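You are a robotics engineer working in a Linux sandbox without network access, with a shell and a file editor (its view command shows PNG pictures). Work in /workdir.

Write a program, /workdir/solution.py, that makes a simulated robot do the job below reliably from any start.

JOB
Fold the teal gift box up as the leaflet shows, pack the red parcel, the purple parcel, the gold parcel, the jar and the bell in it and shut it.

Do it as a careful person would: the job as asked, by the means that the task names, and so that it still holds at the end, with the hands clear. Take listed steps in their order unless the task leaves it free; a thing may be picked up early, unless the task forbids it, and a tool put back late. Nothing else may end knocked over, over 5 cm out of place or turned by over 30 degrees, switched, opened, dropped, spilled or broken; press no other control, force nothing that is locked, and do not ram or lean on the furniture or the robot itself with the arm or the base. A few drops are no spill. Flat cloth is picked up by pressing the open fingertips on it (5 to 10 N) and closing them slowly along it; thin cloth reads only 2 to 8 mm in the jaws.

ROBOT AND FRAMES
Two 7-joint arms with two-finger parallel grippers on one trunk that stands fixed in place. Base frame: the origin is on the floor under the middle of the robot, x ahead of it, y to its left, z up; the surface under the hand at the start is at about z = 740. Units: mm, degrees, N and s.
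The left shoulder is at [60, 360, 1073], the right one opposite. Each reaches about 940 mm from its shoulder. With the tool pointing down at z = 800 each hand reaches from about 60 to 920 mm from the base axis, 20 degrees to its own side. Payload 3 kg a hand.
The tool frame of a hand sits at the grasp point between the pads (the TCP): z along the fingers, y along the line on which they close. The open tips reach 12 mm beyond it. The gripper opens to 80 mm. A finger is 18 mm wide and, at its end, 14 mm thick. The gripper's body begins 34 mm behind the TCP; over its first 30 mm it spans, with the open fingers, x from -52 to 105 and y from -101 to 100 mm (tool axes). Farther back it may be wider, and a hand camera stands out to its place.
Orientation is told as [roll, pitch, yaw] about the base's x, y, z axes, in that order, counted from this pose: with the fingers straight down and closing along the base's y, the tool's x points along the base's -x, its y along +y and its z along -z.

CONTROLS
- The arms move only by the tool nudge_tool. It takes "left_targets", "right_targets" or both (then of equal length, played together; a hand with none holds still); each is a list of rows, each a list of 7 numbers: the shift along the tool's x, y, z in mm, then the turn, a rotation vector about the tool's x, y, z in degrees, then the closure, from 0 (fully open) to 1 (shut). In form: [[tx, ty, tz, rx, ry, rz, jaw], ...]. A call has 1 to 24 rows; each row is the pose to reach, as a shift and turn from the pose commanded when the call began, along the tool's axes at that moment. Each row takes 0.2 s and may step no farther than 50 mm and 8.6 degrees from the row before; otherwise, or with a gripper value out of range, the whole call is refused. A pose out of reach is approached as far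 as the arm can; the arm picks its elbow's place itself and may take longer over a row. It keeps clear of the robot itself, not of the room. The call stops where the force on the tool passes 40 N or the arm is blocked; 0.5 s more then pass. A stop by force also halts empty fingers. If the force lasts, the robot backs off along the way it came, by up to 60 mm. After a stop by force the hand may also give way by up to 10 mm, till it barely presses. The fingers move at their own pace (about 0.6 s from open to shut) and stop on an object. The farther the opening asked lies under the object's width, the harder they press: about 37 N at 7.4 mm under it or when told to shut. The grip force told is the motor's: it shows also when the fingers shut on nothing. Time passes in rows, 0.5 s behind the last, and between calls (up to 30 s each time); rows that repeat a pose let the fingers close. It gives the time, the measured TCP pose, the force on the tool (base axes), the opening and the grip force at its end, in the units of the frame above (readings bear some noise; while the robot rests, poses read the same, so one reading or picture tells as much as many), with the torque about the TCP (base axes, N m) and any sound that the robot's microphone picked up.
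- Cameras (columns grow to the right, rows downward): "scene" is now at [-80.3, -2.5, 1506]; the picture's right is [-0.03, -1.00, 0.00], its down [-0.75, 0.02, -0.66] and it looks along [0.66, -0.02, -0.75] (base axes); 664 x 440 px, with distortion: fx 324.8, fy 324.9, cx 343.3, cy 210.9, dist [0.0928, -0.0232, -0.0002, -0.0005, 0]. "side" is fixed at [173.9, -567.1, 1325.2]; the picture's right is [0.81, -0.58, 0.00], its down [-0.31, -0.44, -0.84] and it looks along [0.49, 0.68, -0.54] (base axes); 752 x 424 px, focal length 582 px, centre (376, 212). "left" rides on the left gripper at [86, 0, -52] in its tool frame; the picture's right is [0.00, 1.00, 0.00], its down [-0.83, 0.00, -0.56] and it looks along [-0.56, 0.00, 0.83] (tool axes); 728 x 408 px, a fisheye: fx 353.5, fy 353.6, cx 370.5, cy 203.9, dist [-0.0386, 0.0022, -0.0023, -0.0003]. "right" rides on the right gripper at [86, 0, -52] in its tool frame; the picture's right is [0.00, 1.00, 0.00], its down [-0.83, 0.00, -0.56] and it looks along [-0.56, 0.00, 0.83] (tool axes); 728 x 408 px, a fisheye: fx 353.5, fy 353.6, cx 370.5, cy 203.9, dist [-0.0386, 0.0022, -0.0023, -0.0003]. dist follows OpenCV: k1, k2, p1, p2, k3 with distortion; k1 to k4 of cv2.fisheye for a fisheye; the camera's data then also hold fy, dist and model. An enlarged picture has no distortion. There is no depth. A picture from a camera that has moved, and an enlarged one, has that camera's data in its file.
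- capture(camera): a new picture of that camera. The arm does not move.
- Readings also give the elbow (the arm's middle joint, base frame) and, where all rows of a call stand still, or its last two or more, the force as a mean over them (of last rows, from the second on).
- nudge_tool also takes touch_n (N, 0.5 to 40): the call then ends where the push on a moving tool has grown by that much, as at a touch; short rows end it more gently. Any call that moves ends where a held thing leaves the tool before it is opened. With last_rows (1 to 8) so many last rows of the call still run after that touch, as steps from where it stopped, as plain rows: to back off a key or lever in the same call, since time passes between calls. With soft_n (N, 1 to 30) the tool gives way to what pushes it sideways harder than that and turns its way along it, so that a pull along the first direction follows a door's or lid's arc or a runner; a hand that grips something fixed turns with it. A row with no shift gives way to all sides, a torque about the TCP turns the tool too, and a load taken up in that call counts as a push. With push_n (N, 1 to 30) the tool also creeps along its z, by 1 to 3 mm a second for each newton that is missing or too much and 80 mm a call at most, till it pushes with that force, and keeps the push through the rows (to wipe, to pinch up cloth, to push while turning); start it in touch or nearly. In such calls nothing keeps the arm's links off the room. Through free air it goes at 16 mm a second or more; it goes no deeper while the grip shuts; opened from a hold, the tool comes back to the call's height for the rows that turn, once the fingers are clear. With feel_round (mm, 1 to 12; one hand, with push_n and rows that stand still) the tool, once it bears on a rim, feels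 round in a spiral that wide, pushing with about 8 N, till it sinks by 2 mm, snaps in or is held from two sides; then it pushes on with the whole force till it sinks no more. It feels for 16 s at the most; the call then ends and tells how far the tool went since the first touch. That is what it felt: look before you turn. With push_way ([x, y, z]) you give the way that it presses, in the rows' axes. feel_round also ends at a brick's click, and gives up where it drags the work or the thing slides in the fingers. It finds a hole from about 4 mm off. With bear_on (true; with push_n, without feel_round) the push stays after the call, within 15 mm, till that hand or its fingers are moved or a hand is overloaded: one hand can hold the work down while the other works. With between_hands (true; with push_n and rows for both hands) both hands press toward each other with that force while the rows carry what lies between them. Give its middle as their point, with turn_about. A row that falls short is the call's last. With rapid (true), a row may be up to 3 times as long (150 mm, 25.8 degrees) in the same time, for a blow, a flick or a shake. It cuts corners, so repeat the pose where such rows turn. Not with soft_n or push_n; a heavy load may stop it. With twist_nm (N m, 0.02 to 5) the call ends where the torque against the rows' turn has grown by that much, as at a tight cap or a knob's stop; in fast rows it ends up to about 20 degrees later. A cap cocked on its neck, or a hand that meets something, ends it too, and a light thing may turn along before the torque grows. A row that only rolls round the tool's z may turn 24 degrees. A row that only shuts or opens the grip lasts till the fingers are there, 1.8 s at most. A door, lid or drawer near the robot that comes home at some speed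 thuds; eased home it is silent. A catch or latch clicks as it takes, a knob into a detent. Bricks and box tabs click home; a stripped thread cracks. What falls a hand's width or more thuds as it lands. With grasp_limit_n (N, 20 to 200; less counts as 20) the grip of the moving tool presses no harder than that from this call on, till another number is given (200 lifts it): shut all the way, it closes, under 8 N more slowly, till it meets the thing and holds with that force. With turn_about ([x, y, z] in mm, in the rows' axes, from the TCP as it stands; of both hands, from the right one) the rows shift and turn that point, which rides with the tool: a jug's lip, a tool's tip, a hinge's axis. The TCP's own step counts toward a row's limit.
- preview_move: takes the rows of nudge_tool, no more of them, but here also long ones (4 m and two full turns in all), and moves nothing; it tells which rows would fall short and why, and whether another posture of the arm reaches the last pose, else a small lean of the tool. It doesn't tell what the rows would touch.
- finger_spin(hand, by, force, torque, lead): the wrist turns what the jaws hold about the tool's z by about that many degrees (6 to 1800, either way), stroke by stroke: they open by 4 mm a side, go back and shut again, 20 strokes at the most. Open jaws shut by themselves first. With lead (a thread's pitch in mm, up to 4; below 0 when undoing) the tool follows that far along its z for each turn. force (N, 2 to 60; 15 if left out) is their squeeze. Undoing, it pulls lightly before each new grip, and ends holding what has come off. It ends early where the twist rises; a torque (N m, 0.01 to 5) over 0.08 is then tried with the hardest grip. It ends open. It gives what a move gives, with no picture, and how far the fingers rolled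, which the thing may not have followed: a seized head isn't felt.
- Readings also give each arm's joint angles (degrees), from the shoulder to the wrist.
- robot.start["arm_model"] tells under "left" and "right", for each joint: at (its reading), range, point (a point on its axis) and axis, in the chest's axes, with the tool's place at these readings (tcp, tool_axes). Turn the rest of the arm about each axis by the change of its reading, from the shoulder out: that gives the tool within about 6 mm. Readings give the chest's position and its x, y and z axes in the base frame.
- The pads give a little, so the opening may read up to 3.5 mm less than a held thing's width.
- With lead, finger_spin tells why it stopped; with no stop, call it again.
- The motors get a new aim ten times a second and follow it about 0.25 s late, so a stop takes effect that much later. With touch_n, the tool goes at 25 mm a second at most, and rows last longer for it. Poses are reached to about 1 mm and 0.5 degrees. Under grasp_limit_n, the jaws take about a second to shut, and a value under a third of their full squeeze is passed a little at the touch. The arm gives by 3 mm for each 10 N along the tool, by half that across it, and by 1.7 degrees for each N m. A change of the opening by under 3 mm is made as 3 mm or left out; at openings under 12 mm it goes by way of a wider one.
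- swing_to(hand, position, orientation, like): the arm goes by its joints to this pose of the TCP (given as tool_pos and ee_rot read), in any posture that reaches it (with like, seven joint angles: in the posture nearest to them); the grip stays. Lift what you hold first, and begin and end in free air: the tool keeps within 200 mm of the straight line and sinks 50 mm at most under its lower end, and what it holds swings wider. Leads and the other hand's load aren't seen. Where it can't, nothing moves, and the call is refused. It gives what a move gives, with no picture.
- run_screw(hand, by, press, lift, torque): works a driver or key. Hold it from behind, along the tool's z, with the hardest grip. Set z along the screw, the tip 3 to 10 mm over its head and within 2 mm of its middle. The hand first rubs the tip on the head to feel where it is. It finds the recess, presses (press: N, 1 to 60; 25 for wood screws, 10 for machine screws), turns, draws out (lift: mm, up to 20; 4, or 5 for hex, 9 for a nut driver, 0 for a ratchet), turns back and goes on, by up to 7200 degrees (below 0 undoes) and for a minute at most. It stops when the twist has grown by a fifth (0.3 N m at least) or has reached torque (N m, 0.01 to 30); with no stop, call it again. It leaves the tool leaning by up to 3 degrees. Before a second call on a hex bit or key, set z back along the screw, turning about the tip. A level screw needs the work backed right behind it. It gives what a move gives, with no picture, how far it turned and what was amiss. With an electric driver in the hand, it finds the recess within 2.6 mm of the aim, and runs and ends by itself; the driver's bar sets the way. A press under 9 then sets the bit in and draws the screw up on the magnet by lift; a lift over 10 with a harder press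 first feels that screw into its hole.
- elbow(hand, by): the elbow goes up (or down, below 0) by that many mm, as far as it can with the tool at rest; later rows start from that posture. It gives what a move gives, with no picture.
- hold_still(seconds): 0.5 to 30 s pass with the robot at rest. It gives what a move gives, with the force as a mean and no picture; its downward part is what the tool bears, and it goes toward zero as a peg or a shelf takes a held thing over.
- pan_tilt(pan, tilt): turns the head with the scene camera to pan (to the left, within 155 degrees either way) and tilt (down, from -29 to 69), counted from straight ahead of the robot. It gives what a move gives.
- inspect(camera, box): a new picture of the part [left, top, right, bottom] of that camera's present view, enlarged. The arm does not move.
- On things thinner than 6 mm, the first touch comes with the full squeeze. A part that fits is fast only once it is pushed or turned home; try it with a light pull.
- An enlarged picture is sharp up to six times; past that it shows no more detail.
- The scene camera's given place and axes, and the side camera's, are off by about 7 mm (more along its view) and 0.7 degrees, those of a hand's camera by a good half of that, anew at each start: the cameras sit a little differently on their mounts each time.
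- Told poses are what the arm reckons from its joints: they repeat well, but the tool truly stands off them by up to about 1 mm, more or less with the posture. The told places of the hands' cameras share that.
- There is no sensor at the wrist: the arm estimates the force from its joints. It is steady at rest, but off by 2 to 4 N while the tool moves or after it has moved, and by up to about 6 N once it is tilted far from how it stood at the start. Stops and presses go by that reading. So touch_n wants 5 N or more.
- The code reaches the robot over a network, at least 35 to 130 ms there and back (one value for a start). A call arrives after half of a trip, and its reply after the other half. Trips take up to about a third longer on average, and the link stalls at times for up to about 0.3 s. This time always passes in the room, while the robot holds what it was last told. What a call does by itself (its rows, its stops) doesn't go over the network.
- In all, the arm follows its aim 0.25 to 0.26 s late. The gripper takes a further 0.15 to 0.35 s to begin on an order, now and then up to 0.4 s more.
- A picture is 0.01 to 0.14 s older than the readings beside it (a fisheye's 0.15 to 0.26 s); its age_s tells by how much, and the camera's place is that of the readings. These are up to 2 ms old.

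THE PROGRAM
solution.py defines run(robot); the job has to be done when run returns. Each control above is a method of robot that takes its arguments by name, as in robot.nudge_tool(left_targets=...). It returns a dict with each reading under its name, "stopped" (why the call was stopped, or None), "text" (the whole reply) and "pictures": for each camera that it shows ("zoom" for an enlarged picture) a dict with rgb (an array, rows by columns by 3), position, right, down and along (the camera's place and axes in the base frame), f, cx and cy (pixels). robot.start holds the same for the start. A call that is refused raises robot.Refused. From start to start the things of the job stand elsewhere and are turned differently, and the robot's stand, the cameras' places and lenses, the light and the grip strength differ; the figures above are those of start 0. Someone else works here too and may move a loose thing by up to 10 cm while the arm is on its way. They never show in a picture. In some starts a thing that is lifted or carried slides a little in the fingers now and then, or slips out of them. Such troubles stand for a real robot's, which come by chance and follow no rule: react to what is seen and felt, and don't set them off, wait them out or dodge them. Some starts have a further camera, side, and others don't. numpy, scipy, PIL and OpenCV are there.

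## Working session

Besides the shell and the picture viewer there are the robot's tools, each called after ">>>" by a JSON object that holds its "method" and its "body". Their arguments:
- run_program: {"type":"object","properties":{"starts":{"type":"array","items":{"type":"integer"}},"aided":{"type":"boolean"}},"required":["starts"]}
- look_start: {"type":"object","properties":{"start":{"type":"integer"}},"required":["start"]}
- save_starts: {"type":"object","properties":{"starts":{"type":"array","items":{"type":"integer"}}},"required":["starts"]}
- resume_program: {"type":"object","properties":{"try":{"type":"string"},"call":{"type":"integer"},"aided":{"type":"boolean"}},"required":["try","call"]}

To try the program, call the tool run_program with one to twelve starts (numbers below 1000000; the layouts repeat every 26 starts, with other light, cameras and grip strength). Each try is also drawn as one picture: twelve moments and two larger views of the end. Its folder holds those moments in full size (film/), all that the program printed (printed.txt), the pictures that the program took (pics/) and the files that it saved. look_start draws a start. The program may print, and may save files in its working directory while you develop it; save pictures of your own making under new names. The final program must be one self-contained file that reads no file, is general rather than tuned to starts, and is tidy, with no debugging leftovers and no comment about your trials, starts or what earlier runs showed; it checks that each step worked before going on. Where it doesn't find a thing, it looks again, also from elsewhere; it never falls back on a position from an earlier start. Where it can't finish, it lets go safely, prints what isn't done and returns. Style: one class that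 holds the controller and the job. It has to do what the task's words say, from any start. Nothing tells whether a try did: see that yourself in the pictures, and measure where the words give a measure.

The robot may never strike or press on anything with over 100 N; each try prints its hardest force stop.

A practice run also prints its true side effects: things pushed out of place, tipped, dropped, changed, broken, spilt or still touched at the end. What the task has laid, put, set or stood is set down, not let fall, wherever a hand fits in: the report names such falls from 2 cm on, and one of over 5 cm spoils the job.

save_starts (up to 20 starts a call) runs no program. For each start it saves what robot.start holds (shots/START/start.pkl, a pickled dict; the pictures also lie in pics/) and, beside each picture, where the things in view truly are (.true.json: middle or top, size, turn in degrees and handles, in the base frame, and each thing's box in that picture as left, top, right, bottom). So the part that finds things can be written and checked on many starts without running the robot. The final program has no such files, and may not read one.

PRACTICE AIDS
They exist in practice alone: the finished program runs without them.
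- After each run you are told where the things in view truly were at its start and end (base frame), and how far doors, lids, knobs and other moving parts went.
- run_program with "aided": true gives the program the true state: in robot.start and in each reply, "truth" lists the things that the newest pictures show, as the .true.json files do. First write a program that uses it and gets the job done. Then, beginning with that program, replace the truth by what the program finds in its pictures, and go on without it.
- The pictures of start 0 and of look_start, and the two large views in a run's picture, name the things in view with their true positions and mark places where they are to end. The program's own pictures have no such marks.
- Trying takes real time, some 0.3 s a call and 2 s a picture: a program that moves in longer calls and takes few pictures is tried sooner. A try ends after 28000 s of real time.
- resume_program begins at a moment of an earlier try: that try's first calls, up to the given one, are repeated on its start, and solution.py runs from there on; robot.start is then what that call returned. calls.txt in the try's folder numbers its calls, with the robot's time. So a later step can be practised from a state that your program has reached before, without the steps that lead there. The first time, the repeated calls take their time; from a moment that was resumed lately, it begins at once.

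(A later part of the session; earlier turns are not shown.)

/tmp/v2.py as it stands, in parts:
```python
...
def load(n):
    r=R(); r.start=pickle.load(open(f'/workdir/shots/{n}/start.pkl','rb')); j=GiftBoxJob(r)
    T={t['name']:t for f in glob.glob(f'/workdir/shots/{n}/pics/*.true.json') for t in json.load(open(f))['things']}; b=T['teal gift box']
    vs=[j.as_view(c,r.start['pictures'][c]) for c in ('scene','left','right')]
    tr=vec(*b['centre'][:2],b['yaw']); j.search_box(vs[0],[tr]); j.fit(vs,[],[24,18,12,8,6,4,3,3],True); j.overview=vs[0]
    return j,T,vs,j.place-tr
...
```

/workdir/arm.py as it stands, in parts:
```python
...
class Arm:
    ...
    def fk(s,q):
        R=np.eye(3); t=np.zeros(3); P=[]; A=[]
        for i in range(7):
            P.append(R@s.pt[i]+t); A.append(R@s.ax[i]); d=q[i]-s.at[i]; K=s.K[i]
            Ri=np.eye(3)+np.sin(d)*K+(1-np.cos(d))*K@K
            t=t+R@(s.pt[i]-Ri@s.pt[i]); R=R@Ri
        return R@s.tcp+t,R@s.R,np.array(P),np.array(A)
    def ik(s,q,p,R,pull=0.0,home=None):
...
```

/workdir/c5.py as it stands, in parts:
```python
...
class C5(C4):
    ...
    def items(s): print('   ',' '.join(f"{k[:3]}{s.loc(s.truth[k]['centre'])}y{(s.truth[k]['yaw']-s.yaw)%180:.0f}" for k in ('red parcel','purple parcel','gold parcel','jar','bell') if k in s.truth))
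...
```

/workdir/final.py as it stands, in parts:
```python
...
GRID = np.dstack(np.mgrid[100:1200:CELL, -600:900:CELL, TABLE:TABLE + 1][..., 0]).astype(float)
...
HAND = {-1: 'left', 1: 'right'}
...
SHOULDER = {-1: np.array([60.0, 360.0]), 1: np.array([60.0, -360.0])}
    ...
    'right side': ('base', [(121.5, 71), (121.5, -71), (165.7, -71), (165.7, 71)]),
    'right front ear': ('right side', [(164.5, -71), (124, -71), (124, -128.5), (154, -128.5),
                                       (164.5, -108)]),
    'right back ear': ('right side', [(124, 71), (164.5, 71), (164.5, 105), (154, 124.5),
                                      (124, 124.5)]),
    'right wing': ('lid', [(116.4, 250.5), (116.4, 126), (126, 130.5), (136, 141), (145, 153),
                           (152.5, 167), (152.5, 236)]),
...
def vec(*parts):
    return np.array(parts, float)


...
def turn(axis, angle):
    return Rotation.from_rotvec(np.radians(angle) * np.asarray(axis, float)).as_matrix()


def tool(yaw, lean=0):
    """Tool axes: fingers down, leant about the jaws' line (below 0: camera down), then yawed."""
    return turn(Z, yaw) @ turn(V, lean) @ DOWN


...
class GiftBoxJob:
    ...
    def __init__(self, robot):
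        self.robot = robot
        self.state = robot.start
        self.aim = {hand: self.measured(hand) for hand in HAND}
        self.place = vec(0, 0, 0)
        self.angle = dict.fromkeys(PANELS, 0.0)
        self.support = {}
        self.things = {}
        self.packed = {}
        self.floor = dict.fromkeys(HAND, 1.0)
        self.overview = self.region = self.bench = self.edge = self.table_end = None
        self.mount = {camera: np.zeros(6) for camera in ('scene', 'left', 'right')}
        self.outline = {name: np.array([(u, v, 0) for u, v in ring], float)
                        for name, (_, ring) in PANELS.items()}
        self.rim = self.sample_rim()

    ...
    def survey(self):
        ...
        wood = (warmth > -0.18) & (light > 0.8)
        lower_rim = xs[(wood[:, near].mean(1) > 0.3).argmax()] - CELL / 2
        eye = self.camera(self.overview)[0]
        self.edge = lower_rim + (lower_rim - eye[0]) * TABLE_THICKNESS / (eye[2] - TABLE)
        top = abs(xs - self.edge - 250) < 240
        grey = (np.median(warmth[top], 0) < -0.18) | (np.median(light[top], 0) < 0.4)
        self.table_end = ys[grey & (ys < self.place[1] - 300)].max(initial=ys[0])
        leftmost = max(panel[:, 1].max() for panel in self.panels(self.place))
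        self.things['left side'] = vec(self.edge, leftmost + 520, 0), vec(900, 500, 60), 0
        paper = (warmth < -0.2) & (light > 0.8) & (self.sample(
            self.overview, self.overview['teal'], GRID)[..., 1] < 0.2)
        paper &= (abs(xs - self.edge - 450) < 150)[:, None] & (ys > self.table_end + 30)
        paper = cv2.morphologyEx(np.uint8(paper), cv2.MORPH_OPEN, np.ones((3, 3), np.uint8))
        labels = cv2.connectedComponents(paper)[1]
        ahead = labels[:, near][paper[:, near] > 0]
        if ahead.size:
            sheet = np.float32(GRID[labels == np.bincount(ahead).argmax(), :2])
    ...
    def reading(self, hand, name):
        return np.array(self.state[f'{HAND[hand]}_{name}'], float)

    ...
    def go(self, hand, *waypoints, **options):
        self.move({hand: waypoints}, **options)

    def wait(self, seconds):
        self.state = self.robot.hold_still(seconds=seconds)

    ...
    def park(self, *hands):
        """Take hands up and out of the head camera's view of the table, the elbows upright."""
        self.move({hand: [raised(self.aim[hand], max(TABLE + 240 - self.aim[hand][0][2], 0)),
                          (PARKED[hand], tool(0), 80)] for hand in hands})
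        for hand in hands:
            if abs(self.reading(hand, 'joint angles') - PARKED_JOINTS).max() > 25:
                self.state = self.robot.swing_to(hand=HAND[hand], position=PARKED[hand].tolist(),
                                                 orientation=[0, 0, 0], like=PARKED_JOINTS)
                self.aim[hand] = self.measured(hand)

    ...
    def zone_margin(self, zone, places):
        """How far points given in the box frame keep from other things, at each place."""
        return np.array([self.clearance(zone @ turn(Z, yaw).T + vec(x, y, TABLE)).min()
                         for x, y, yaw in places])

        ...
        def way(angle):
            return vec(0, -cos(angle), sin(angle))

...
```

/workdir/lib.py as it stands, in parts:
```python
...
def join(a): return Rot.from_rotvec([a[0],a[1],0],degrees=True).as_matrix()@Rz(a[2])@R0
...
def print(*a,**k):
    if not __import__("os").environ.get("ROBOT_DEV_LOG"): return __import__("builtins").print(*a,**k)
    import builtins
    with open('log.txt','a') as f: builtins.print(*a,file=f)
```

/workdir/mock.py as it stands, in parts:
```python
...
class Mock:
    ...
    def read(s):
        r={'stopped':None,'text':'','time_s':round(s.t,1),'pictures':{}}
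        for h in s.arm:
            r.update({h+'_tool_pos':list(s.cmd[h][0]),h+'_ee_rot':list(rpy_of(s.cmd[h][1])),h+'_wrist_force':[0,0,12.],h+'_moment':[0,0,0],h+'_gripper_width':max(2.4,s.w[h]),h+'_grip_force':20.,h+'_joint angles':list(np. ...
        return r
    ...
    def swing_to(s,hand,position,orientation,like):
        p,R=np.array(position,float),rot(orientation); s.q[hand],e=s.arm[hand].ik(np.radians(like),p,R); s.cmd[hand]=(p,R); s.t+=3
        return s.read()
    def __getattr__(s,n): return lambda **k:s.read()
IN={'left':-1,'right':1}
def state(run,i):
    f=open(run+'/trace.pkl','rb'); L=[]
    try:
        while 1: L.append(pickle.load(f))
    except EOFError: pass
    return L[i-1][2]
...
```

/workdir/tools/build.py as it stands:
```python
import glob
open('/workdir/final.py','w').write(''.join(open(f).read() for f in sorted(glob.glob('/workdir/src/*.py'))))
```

```bash
cd /workdir; cat arm.py; sed -n 1,80p lib.py
```

```text
from lib import *
class Arm:
    def __init__(s,m,chest):
        s.at=np.radians(m['at']); s.rng=np.radians(m['range']); s.pt=np.array(m['point'])+chest; s.ax=np.array(m['axis']); s.ax/=np.linalg.norm(s.ax,axis=1)[:,None]
        s.tcp=np.array(m['tcp'])+chest; s.R=Rot.from_matrix(np.array(m['tool_axes']).T).as_matrix()
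        s.K=[np.array([[0,-a[2],a[1]],[a[2],0,-a[0]],[-a[1],a[0],0]]) for a in s.ax]
    def fk(s,q):
        R=np.eye(3); t=np.zeros(3); P=[]; A=[]
        for i in range(7):
            P.append(R@s.pt[i]+t); A.append(R@s.ax[i]); d=q[i]-s.at[i]; K=s.K[i]
            Ri=np.eye(3)+np.sin(d)*K+(1-np.cos(d))*K@K
            t=t+R@(s.pt[i]-Ri@s.pt[i]); R=R@Ri
        return R@s.tcp+t,R@s.R,np.array(P),np.array(A)
    def ik(s,q,p,R,pull=0.0,home=None):
        q=q.copy()
        for it in range(60):
            t,Rt,P,A=s.fk(q)
            e=np.r_[(p-t)/1000,Rot.from_matrix(R@Rt.T).as_rotvec()*0.3]
            n=np.linalg.norm(e)
            if n<3e-4: break
            J=np.vstack([np.cross(A,t-P).T/1000,A.T*0.3]); e*=min(1,0.04/n)
            Ji=J.T@np.linalg.inv(J@J.T+1e-4*np.eye(6))
            dq=Ji@e
            for _ in range(2):
                stuck=((q<=s.rng[:,0]+1e-6)&(dq<0))|((q>=s.rng[:,1]-1e-6)&(dq>0))
                if not stuck.any(): break
                J=J*~stuck; dq=J.T@np.linalg.solve(J@J.T+1e-3*np.eye(6),e)
            if pull: dq+=(np.eye(7)-Ji@J)@(home-q)*pull*min(1,n/0.04)
            q=np.clip(q+dq,s.rng[:,0],s.rng[:,1])
        return q,n*1000
    def rods(s,q,inward):
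        t,R,P,A=s.fk(q); W=P[4]; f=A[4]*np.sign(A[4]@(W-P[3])); sd=A[5]*inward; z=R[:,2]; x=R[:,0]; y=R[:,1]
        return [(P[0],P[2],65),(P[3]-55*A[3],P[3]+55*A[3],60),(W-350*f,W-190*f,58),(W-180*f+55*sd,W+95*sd,38),(W-5*sd,W+80*sd,52),(W,t-207*z,52),
                (t-250*z,t-150*z,47),(t-128*z-55*y,t-128*z+55*y,42),(t-62*z-78*y,t-62*z+78*y,30),(t-92*z-75*y,t-92*z+75*y,33),
                (t-60*z+90*x,t-100*z+30*x,22),(t-60*z-36*x,t-60*z-36*x,25),(t-10*z-48*y,t-10*z+48*y,20)]
def balls(rods):
    C=[];r=[]
    for a,b,q in rods:
        n=int(np.linalg.norm(b-a)/25)+2; C.append(np.linspace(a,b,n)); r+=[q]*n
    return np.vstack(C),np.array(r)
def gap(A,B):
    return (np.linalg.norm(A[0][:,None]-B[0][None],axis=2)-A[1][:,None]-B[1][None]).min()
import numpy as np, cv2, json, pickle, time
from scipy.spatial.transform import Rotation as Rot
np.set_printoptions(precision=1,suppress=True,linewidth=200)
R0=np.diag([-1.,1,-1])
def rot(rpy): return Rot.from_euler('xyz',rpy,degrees=True).as_matrix()@R0
def rpy_of(R): return Rot.from_matrix(R@R0).as_euler('xyz',degrees=True)
def Rx(a): return Rot.from_euler('x',a,degrees=True).as_matrix()
def Ry(a): return Rot.from_euler('y',a,degrees=True).as_matrix()
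def Rz(a): return Rot.from_euler('z',a,degrees=True).as_matrix()
def V(*a): return np.array(a,float)
def split(R,h):
    up=-R[:,2]; ax=np.cross([0,0,1.],up); n=np.linalg.norm(ax); tilt=ax/max(n,1e-9)*np.degrees(np.arctan2(n,up[2]))
    M=Rot.from_rotvec(-tilt,degrees=True).as_matrix()@R@R0; mid=-60 if h=='left' else 70
    return V(tilt[0],tilt[1],(np.degrees(np.arctan2(M[1,0],M[0,0]))-mid+180)%360-180+mid)
def join(a): return Rot.from_rotvec([a[0],a[1],0],degrees=True).as_matrix()@Rz(a[2])@R0
class Bot:
    def __init__(s,robot):
        s.robot=robot; s.last=robot.start; s.cmd={}; s.jaw={}; s.truth={}; s.n=0
        s.note(robot.start)
        for h in ('left','right'):
            s.sync(h); s.jaw[h]=float(np.clip(1-s.last[h+'_gripper_width']/80,0,1))
    def note(s,r):
        if 'left_tool_pos' in r: s.last=r
        for t in r.get('truth') or []: s.truth[t['name'].replace('teal gift box ','')]=t
        return r
    def call(s,name,**k):
        s.n+=1
        r=s.note(getattr(s.robot,name)(**k))
        if __import__('os').environ.get('ROBOT_DEV_LOG'):
            with open('trace.pkl','ab') as f: pickle.dump((name,k,{a:b for a,b in r.items() if a not in('pictures','truth')}),f)
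        return r
    def pos(s,h): return np.array(s.last[h+'_tool_pos'],float)
    def R(s,h): return rot(s.last[h+'_ee_rot'])
    def F(s,h): return np.array(s.last[h+'_wrist_force'],float)
    def sync(s,h): s.cmd[h]=(s.pos(h),s.R(h))
    def swing(s,h,p,R,**k):
        r=s.call('swing_to',hand=h,position=list(map(float,p)),orientation=list(map(float,rpy_of(R))),**k)
        s.cmd[h]=(np.array(p,float),R); return r
    def move(s,left=None,right=None,step=40,turn=8,**k):
        ways={h:w for h,w in (('left',left),('right',right)) if w is not None}
        n=len(next(iter(ways.values())))
        cur={h:(*s.cmd[h],s.jaw[h]) for h in ways}; rows={h:[] for h in ways}
        for i in range(n):
            tgt={}; m=1; dec={}
            for h,w in ways.items():
                p,R,j=(list(w[i])+[None]*3)[:3]; c=cur[h]
                t=tgt[h]=(c[0] if p is None else np.array(p,float),c[1] if R is None else R,c[2] if j is None else j)
                dec[h]=a,b=split(c[1],h),split(t[1],h)
                m=max(m,int(np.ceil(np.linalg.norm(t[0]-c[0])/step-1e-6)),int(np.ceil(np.linalg.norm(a-b)/turn*1.02-1e-6)))
            while any(np.degrees(Rot.from_matrix(join(a+q/m*(b-a)).T@join(a+(q+1)/m*(b-a))).magnitude())>8.45 for a,b in dec.values() for q in range(m)): m+=1
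            for h,t in tgt.items():
                c=cur[h]; a,b=dec[h]
                for q in range(1,m+1):
                    f=q/m; rows[h].append((c[0]+f*(t[0]-c[0]),join(a+f*(b-a)),t[2]))
                cur[h]=t
        N=len(next(iter(rows.values())))
        i=0
        while i<N:
            e=min(N,i+24)
            for h in ways:
                while np.degrees(Rot.from_matrix(s.cmd[h][1].T@rows[h][e-1][1]).magnitude())>170: e-=1
            args={}
            for h in ways:
                p0,Rr=s.cmd[h]
                args[h+'_targets']=[[*map(float,Rr.T@(p-p0)),*map(float,Rot.from_matrix(Rr.T@R).as_rotvec(degrees=True)),float(j)] for p,R,j in rows[h][i:e]]
            r=s.call('nudge_tool',**args,**k)
            for h in ways:
                s.cmd[h]=rows[h][e-1][:2]; s.jaw[h]=rows[h][e-1][2]
            if r['stopped']:
                print('  stopped:',r['stopped'].split(';')[0][:150])
                for h in ways: s.sync(h)
                return r
            i=e
        return r
    def go(s,h,*w,**k): return s.move(**{h:list(w)},**k)
    def setbox(s,x,y,yaw,z=740.):
        s.o=V(x,y,z); s.B=Rz(yaw); s.yaw=yaw
    def W(s,u,v,w): return s.o+s.B@V(u,v,w)
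    def loc(s,p): return s.B.T@(np.array(p)-s.o)
    def O(s,yaw=0,ru=0,rv=0): return s.B@Ry(rv)@Rx(ru)@Rz(yaw)@R0
```

View /workdir/start0/pics/000_scene.png

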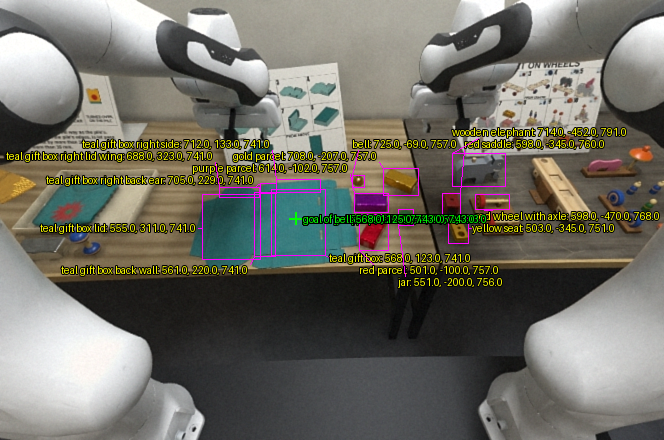

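```bash
cd /workdir; cat > dev.py <<'EOF'
"""Dev wrapper round final.py: logs (log.txt = steps, full.txt = calls), state pickles for resuming."""
import sys, pickle, inspect, time, traceback, re, os
sys.path.insert(0,'/workdir')
import final
from final import *
np.set_printoptions(precision=0,suppress=True,linewidth=250)
def w(f,*a):
    with open(f,'a') as h: print(*a,file=h)
def log(*a): w('log.txt',*a); w('full.txt',*a)
SKIP={'nudge','move','go','wait','rise','take','views','call','<lambda>','<genexpr>','<listcomp>','attempt','insist','both','pressed','sweep','run','main','resume','start'}
def where():
    f=sys._getframe(2); out=[]
    while f and len(out)<1:
        if f.f_code.co_filename.endswith('final.py') and f.f_code.co_name not in SKIP: out.append(f'{f.f_code.co_name}:{f.f_lineno}')
        f=f.f_back
    return out[0] if out else '-'
SHORT={'right side':'RS','left side':'LS','right front ear':'RF','right back ear':'RB','left front ear':'LF','left back ear':'LB','front wall':'FW','wall top':'WT','inner wall':'IW','back wall':'BW','lid':'LID','right lid wing':'RW','left lid wing':'LW','lid flap':'FL','right wing':'RW','left wing':'LW','flap':'FL'}
def I(a): return '('+' '.join(f'{x:.0f}' for x in a)+')'
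class Proxy:
    def __init__(s,robot,n=0):
        s.r=robot; s.n=n; s.start=robot.start; s.Refused=robot.Refused; s.truth={}; s.t=robot.start.get('time_s',0); s.job=None; s.note(robot.start); s.fresh=[]
    def note(s,r):
        s.fresh=[]
        for t in r.get('truth') or []:
            k=t['name'].replace('teal gift box ',''); s.truth[k]=t; s.fresh.append(k)
        s.t=r.get('time_s',s.t)
    def __getattr__(s,name):
        def call(**k):
            s.n+=1; tag=where()
            try: r=getattr(s.r,name)(**k)
            except s.Refused as e: log(f'#{s.n} {tag} REFUSED {e}'); raise
            s.note(r)
            with open('trace.pkl','ab') as f: pickle.dump((s.n,tag,name,k,{a:b for a,b in r.items() if a not in('pictures',)}),f)
            if 'left_tool_pos' in r and name not in('capture','inspect'):
                o=f'#{s.n} t{s.t:.0f} {tag}'
                for h in('left','right'):
                    if k.get(h+'_targets') or k.get('hand')==h or name=='hold_still':
                        p=np.array(r[h+'_tool_pos']); j=s.job; q=(p-vec(*j.place[:2],740))@turn(Z,j.place[2])
                        o+=f" {h[0].upper()}{I(q)} F{I(np.array(r[h+'_wrist_force'])@turn(Z,j.place[2]))} w{r[h+'_gripper_width']:.1f} g{r[h+'_grip_force']:.0f} q{I(r[h+'_joint angles'])}"
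                m=re.search(r'heard[^\n]*',r['text']); o+=' '+m.group() if m else ''
                o+=' '+s.angles()
                w('full.txt',o)
                m=re.search(r'[^\n.;]*short by[^\n]*',r['text'])
                if r['stopped'] or m: log(f"  #{s.n} {tag} STOP {(r['stopped'] or m.group())[:140]}")
            return r
        return call
    def angles(s): return ' '.join(f"{SHORT[k]}{s.truth[k]['now']:.0f}" for k in s.fresh if k in SHORT and 'now' in s.truth[k])
class Dev(GiftBoxJob):
    def __init__(s,robot,n=0):
        p=Proxy(robot,n); p.job=s; super().__init__(p)
    def err(s):
        b=s.robot.truth.get('teal gift box')
        if not b: return ''
        d=(s.place[:2]-b['centre'][:2])@turn(Z,s.place[2])[:2,:2]
        return f"err({d[0]:.1f} {d[1]:.1f} {(s.place[2]-b['yaw']+180)%360-180:.1f})"
    def match_box(s,views,creases):
        t=time.process_time(); share=super().match_box(views,creases); s.share=share; s.cpu=time.process_time()-t
        return share
    def look(s,creases=None):
        before=s.place; n=s.robot.n+1
        w('looks.txt',n); pickle.dump((s.place,s.angle,s.mount,creases,dict(s.robot.truth)),open(f'look_{n}.pkl','wb'))
        try: return super().look(creases)
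        finally:
            T={SHORT[k]:t['now'] for k,t in s.robot.truth.items() if k in SHORT and 'now' in t}
            log(f"  #{n} look {I(s.place)} d{I((s.place-before)@turn(Z,s.place[2]))} sh{s.share:.2f} {s.err()} "+' '.join(f"{SHORT[k]}{s.angle[k]:.0f}/{T.get(SHORT[k],np.nan):.0f}" for k in creases or {}))
    def note_present(s,name,place):
        super().note_present(name,place); t=s.robot.truth.get(name)
        w('full.txt',f'  {name} {I(place)}',f"err {I(place[:2]-t['centre'][:2])} {(place[2]-t.get('yaw',0)+90)%180-90:.0f}" if t else '')
    def best_place(s,zone,*a):
        p=super().best_place(zone,*a); log(f'  place {I(p)} margin {s.zone_margin(zone,[p])[0]:.0f} edge {s.edge:.0f}'); return p
    def attempt(s,step,*a):
        d={k:v for k,v in s.__dict__.items() if k not in('robot','overview','region')}; d['state']={k:v for k,v in s.state.items() if k!='pictures'}
        d['overview']=s.overview and {k:(v if k not in('rgb','teal') else None) for k,v in s.overview.items()}; d['region']=None if s.region is None else np.packbits(s.region)
        pickle.dump(d,open(f'state_{s.robot.n}.pkl','wb'))
        args=' '.join(str(x) if np.isscalar(x) else I(x) for x in a); log(f'#{s.robot.n} t{s.robot.t:.0f} {step.__name__} {args}')
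        return super().attempt(step,*a)
final.print=lambda *a:(log('!!',*a),print(*a))
def guarded(f):
    try: f()
    except Exception: log(traceback.format_exc()[-900:]); print('EXCEPTION',traceback.format_exc()[-300:])
def start(robot,main=None):
    s=Dev(robot); guarded(lambda:main(s) if main else s.run()); log(f'end #{s.robot.n} t{s.robot.t:.0f}')
def resume(robot,folder,n,main):
    s=Dev(robot,n); d=pickle.load(open(f'/workdir/runs/{folder}/state_{n}.pkl','rb')); s.__dict__.update(d); s.state={**d['state'],**robot.start}
    if s.overview: s.overview['rgb']=np.zeros((440,664,3),np.uint8)
    if s.region is not None: s.region=np.unpackbits(s.region)[:GRID[...,0].size].reshape(GRID.shape[:2])>0
    guarded(lambda:main(s)); log(f'end #{s.robot.n} t{s.robot.t:.0f}')
EOF
python tools/build.py
cat > solution.py <<'EOF'
import sys; sys.path.insert(0,'/workdir')
from dev import *
def run(robot): start(robot,main)
def main(s):
    s.park(-1,1)
    def show(h): log(s.robot.t,I(s.reading(h,'joint angles')),I(s.reading(h,'elbow')),I(s.reading(h,'tool_pos')),s.state['text'][:200].replace('\n','|'))
    for h,p,yaw in((-1,vec(500,250,900),-90),(1,vec(500,0,900),0)):
        s.go(h,(p,tool(yaw),80)); show(h)
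        q=s.reading(h,'joint angles'); way=p[:2]-SHOULDER[h]; head=h*np.degrees(np.arctan2(way[1],way[0]))
        like=[head-45,35,40,q[3],-40,q[5],q[6]]; log(I(like))
        s.state=s.robot.swing_to(hand=HAND[h],position=p.tolist(),orientation=[0,0,yaw],like=like); show(h)
        s.state=s.robot.elbow(hand=HAND[h],by=-40); show(h)
        s.state=s.robot.elbow(hand=HAND[h],by=200); show(h)
        s.state=s.robot.elbow(hand=HAND[h],by=-60); show(h)
        s.go(h,(p+vec(0,0,40),tool(yaw),80),*[(p,tool(yaw),80)]*10); show(h)
        s.park(h); show(h)
EOF
```

```text
(no output)
```

>>> {"method": "run_program", "body": {"starts": [0], "aided": true}}

```text
start 0: the program ran to its end; ended at 44 s after 17 calls; force stops 0; side effects: none; picture: runs/074_start0/film.png
truly, at the start (base frame, mm): teal gift box middle [568.0, 123.0, 741.0], turned 4.0 degrees; red parcel middle [501.0, -100.0, 757.0], turned 152.0 degrees; teal gift box inside top [568.0, 125.0, 743.0], turned 4.0 degrees; purple parcel middle [614.0, -102.0, 757.0], turned -93.0 degrees; gold parcel middle [708.0, -207.0, 757.0], turned -125.0 degrees; jar middle [551.0, -200.0, 756.0], turned 7.0 degrees; bell middle [725.0, -69.0, 757.0], turned 180.0 degrees; teal gift box right back ear middle [705.0, 229.0, 741.0], turned to 0.0 degrees (shut 90.0, open 0.0); red saddle middle [598.0, -345.0, 760.0], turned -5.0 degrees; teal gift box back wall middle [561.0, 220.0, 741.0], turned to -0.0 degrees (shut 90.0, open 0.0); teal gift box right lid wing middle [688.0, 323.0, 741.0], turned to 0.0 degrees (shut 90.0, open 0.0); teal gift box lid middle [555.0, 311.0, 741.0], turned to 0.0 degrees (shut 90.0, open 0.0); teal gift box right side middle [712.0, 133.0, 741.0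], turned to 0.0 degrees (shut 90.0, open 0.0); wooden elephant middle [714.0, -452.0, 791.0], turned -86.0 degrees; red wheel with axle middle [598.0, -470.0, 768.0], turned -69.0 degrees; yellow seat middle [503.0, -345.0, 751.0], turned 3.0 degrees
truly, at the end (base frame, mm): teal gift box middle [568.0, 123.0, 741.0], turned 4.0 degrees; red parcel middle [501.0, -100.0, 757.0], turned 152.0 degrees; teal gift box inside top [568.0, 125.0, 743.0], turned 4.0 degrees; purple parcel middle [614.0, -102.0, 757.0], turned -93.0 degrees; gold parcel middle [708.0, -207.0, 757.0], turned -125.0 degrees; jar middle [551.0, -200.0, 756.0], turned 7.0 degrees; bell middle [725.0, -69.0, 757.0], turned 180.0 degrees; rattle middle [473.0, 665.0, 780.0], turned -90.0 degrees; red wheel with axle middle [518.0, -470.0, 768.0], turned -69.0 degrees; red wheel with axle middle [598.0, -470.0, 768.0], turned -69.0 degrees; teal gift box lid flap middle [549.0, 398.0, 741.0], turned to 0.0 degrees (shut 90.0, open 0.0); yellow seat middle [503.0, -345.0, 751.0], turned 3.0 degrees; wooden elephant middle [714.0, -452.0, 791.0], turned -86.0 degrees; red saddle middle [598.0, -345.0, 760.0], turned -5.0 degrees; silver parcel middle [473.0, 780.0, 757.0], turned -88.0 degrees; teal gift box lid middle [555.0, 311.0, 741.0], turned to 0.0 degrees (shut 90.0, open 0.0)
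truly, parts that move: teal gift box right back ear turns from 90 (shut) to 0 (open) degrees: 0 at the start, 0 to 0 on the way, 0 at the end; teal gift box back wall turns from 90 (shut) to 0 (open) degrees: -0 at the start, -0 to -0 on the way, -0 at the end; teal gift box right lid wing turns from 90 (shut) to 0 (open) degrees: 0 at the start, 0 to 0 on the way, 0 at the end; teal gift box lid turns from 90 (shut) to 0 (open) degrees: 0 at the start, 0 to 0 on the way, 0 at the end; teal gift box right side turns from 90 (shut) to 0 (open) degrees: 0 at the start, 0 to 0 on the way, 0 at the end; teal gift box lid flap turns from 90 (shut) to 0 (open) degrees: 0 at the start, 0 to 0 on the way, 0 at the end; teal gift box left back ear turns from 90 (shut) to 0 (open) degrees: 0 at the start, 0 to 0 on the way, 0 at the end; teal gift box left lid wing turns from 90 (shut) to 0 (open) degrees: 0 at the start, 0 to 0 on the way, 0 at the end
```

```bash
cd /workdir; ./q 230
```

```text
20:31:01
== 074_start0
5.8 (14 2 0 146 -0 33 -76) (148 338 1387) (500 250 900) time_s: 5.8|left_tool_pos: [500.1, 249.8, 899.7]|left_ee_rot: [-0.1, 0.3, -90.2]|left_wrist_force: [-0.6, 0.9, 1.3]|left_moment: [-0.13, 0.05, 0.17]|left_gripper_width: 80.1|
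(-31 35 40 146 -40 33 -76)
8.5 (-56 4 69 146 -7 33 -71) (153 360 1386) (500 250 900) time_s: 8.5|left_tool_pos: [499.9, 249.6, 900]|left_ee_rot: [-0.1, 0, -90]|left_wrist_force: [-0.2, -0.6, -1.1]|left_moment: [-0.02, -0.08, 0.05]|left_gripper_width: 80.1|l
10.1 (-74 28 85 143 -44 43 -45) (182 486 1349) (500 250 900) time_s: 10.1|left_tool_pos: [500.2, 250.1, 900]|left_ee_rot: [0, 0.1, -90]|left_wrist_force: [0.7, 1.3, -0.5]|left_moment: [-0.15, 0.06, 0.07]|left_gripper_width: 80.1|l
11.5 (-67 9 80 146 -16 34 -64) (160 389 1383) (500 249 900) time_s: 11.5|left_tool_pos: [499.9, 249.3, 900]|left_ee_rot: [-0.1, 0, -90]|left_wrist_force: [0.3, -0.8, 2]|left_moment: [0.08, 0.09, 0.02]|left_gripper_width: 80.1|left
13.0 (-75 37 86 142 -53 49 -39) (190 527 1322) (500 250 900) time_s: 13.0|left_tool_pos: [500, 249.9, 900.2]|left_ee_rot: [0, 0.1, -89.9]|left_wrist_force: [0.9, 0.6, -1.1]|left_moment: [-0.1, 0.18, 0.36]|left_gripper_width: 80.1|
15.8 (-75 36 86 142 -52 48 -39) (189 524 1324) (500 250 900) time_s: 15.8|left_tool_pos: [499.6, 250.2, 900.1]|left_ee_rot: [0, 0, -90]|left_wrist_force: [-0.7, -0.4, 0.5]|left_mean force: [-0.48, -0.46, 0.38]|left_moment: [0.05, 
23.5 (-24 -14 1 137 0 57 -23) (64 360 1400) (481 540 1050) time_s: 23.5|left_tool_pos: [480.6, 540.2, 1050.1]|left_ee_rot: [-0.1, 0.1, 0.1]|left_wrist_force: [0.7, 0.2, -0.1]|left_moment: [-0.24, 0.07, 0.08]|left_gripper_width: 80
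27.1 (21 18 19 123 -9 40 46) (212 -274 1349) (500 -0 900) time_s: 27.1|left_tool_pos: [480.5, 539.9, 1050.4]|left_ee_rot: [-0.1, 0, 0.2]|left_wrist_force: [0, -0.1, 0.8]|left_moment: [-0.15, 0.04, 0.14]|left_gripper_width: 80.1|le
(-6 35 40 123 -40 40 46)
28.7 (-8 26 48 122 -28 44 58) (253 -324 1334) (500 -0 900) time_s: 28.7|left_tool_pos: [479.7, 540, 1050]|left_ee_rot: [-0.1, 0.1, 0.2]|left_wrist_force: [0.4, -0.1, 0.9]|left_moment: [-0.17, 0.05, 0.06]|left_gripper_width: 80.1|l
29.9 (-23 38 65 120 -46 52 69) (295 -377 1300) (500 -0 900) time_s: 29.9|left_tool_pos: [479.9, 539.9, 1049.9]|left_ee_rot: [-0.1, 0.1, 0.2]|left_wrist_force: [-0.3, 1.5, 0.6]|left_moment: [-0.36, -0.05, 0.14]|left_gripper_width: 
31.4 (3 21 36 123 -19 42 52) (234 -301 1343) (500 0 900) time_s: 31.4|left_tool_pos: [479.8, 540, 1050]|left_ee_rot: [-0.1, 0, 0.2]|left_wrist_force: [-0.4, 1.9, 0.2]|left_moment: [-0.22, -0.07, 0.15]|left_gripper_width: 80.1|left
33.0 (-26 44 70 120 -52 56 73) (309 -396 1281) (500 -0 900) time_s: 33.0|left_tool_pos: [480, 539.8, 1049.9]|left_ee_rot: [-0.1, 0.1, 0.2]|left_wrist_force: [-1.6, 2.7, 0.7]|left_moment: [-0.28, -0.13, 0.07]|left_gripper_width: 80
35.8 (-26 44 70 120 -52 56 73) (309 -395 1281) (500 0 900) time_s: 35.8|left_tool_pos: [479.8, 539.9, 1050]|left_ee_rot: [-0.1, 0.1, 0.2]|left_wrist_force: [-0.9, 2.6, 0.3]|left_mean force: [-0.85, 2.55, 0.26]|left_moment: [-0.33,
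43.9 (-23 -14 -0 138 -0 56 -23) (62 -361 1400) (480 -540 1050) time_s: 43.9|left_tool_pos: [479.9, 539.8, 1050]|left_ee_rot: [-0.1, 0.1, 0.2]|left_wrist_force: [0.8, 0.3, -0.4]|left_moment: [-0.26, 0.19, 0.01]|left_gripper_width: 
end #17 t44
```

```bash
cd /workdir; python - <<'EOF'
import re
s=open('mock.py').read()
s=s.replace("""s.q[hand],e=s.arm[hand].ik(np.radians(like),p,R); s.cmd[hand]=(p,R); s.t+=3
        return s.read()""","""a=s.arm[hand]; q,e=a.ik(s.q[hand],p,R) if np.linalg.norm(p-s.cmd[hand][0])<1 and abs(np.degrees(s.q[hand])-like).max()<100 else a.ik(np.radians(like),p,R)
        for _ in range(25):
            n=s.null(hand,q); d=n@(np.radians(like)-q)
            if abs(d)<0.01: break
            q,e=a.ik(np.clip(q+n*np.clip(d*0.7,-.25,.25),*a.rng.T),p,R)
        s.q[hand]=q; s.cmd[hand]=(p,R); s.t+=2
        return s.read()
    def null(s,h,q):
        t,R,P,A=s.arm[h].fk(q); return np.linalg.svd(np.vstack([np.cross(A,t-P).T/1000,A.T]))[2][-1]
    def swivel(s,h):
        t,R,P,A=s.arm[h].fk(s.q[h]); S=np.array([60,-360*IN[h],1073.]); ax=P[4]-S; ax/=np.linalg.norm(ax); e=P[3]-S; side=np.cross(ax,[0,0,1.]); side/=np.linalg.norm(side)
        return np.degrees(np.arctan2(IN[h]*e@side,e@np.cross(side,ax)))""")
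open('mock.py','w').write(s)
EOF
cat > /tmp/sw.py <<'EOF'
import sys; sys.path.insert(0,'/workdir')
from mock import *
from final import tool,SHOULDER,HAND
for lk in ((-45,35,40,-40),(-70,45,70,-55),(-60,55,55,-60),(-60,65,60,-70)):
  out=[]
  for h,p,yaw in((-1,(500,250,900),-90),(1,(500,0,900),0),(-1,(430,330,860),-90),(-1,(620,330,860),0),(1,(450,100,860),90),(1,(620,150,860),0),(1,(350,50,860),90),(-1,(350,260,860),-90)):
    m=Mock(0,quiet=True); H=HAND[h]; p=np.array(p,float); R=tool(yaw)
    p0,R0_=m.cmd[H]
    for f in np.linspace(0,1,12): m.q[H],e=m.arm[H].ik(m.q[H],p0+f*(p-p0),tool(yaw*f))
    m.cmd[H]=(p,R); q=np.degrees(m.q[H]); way=p[:2]-SHOULDER[h]; head=h*np.degrees(np.arctan2(way[1],way[0])); s0=m.swivel(H)
    m.swing_to(H,p,[0,0,yaw],[head+lk[0],lk[1],lk[2],q[3],lk[3],q[5],q[6]]); out.append(f'{s0:.0f}>{m.swivel(H):.0f}')
    if len(out)<3: print('   ',np.degrees(m.q[H]).round())
  print(lk,*out)
print(np.degrees(m.arm['left'].rng).round().tolist())
EOF
python /tmp/sw.py
```

```text
    [-31.   2.  44. 146.  -3.  32. -74.]
    [ -6.  25.  46. 122. -26.  43.  57.]
(-45, 35, 40, -40) 0>1 4>18 -0>-2 1>18 11>22 7>32 6>14 -1>-5
    [-74.  26.  84. 144. -42.  42. -46.]
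    [-23.  38.  65. 120. -46.  52.  69.]
(-70, 45, 70, -55) 0>26 4>34 -0>-4 1>34 11>39 7>52 6>29 -1>-8
    [-74.  30.  85. 143. -46.  44. -43.]
    [-22.  37.  64. 120. -45.  51.  69.]
(-60, 55, 55, -60) 0>30 4>33 -0>-3 1>32 11>37 7>49 6>28 -1>-6
    [-75.  39.  86. 142. -54.  50. -38.]
    [-26.  44.  70. 119. -52.  56.  73.]
(-60, 65, 60, -70) 0>39 4>41 -0>-3 1>39 11>44 7>57 6>36 -1>-6
[[-164.0, 164.0], [-99.0, 99.0], [-164.0, 164.0], [29.0, 174.0], [-164.0, 164.0], [-33.0, 179.0], [-209.0, 119.0]]
```

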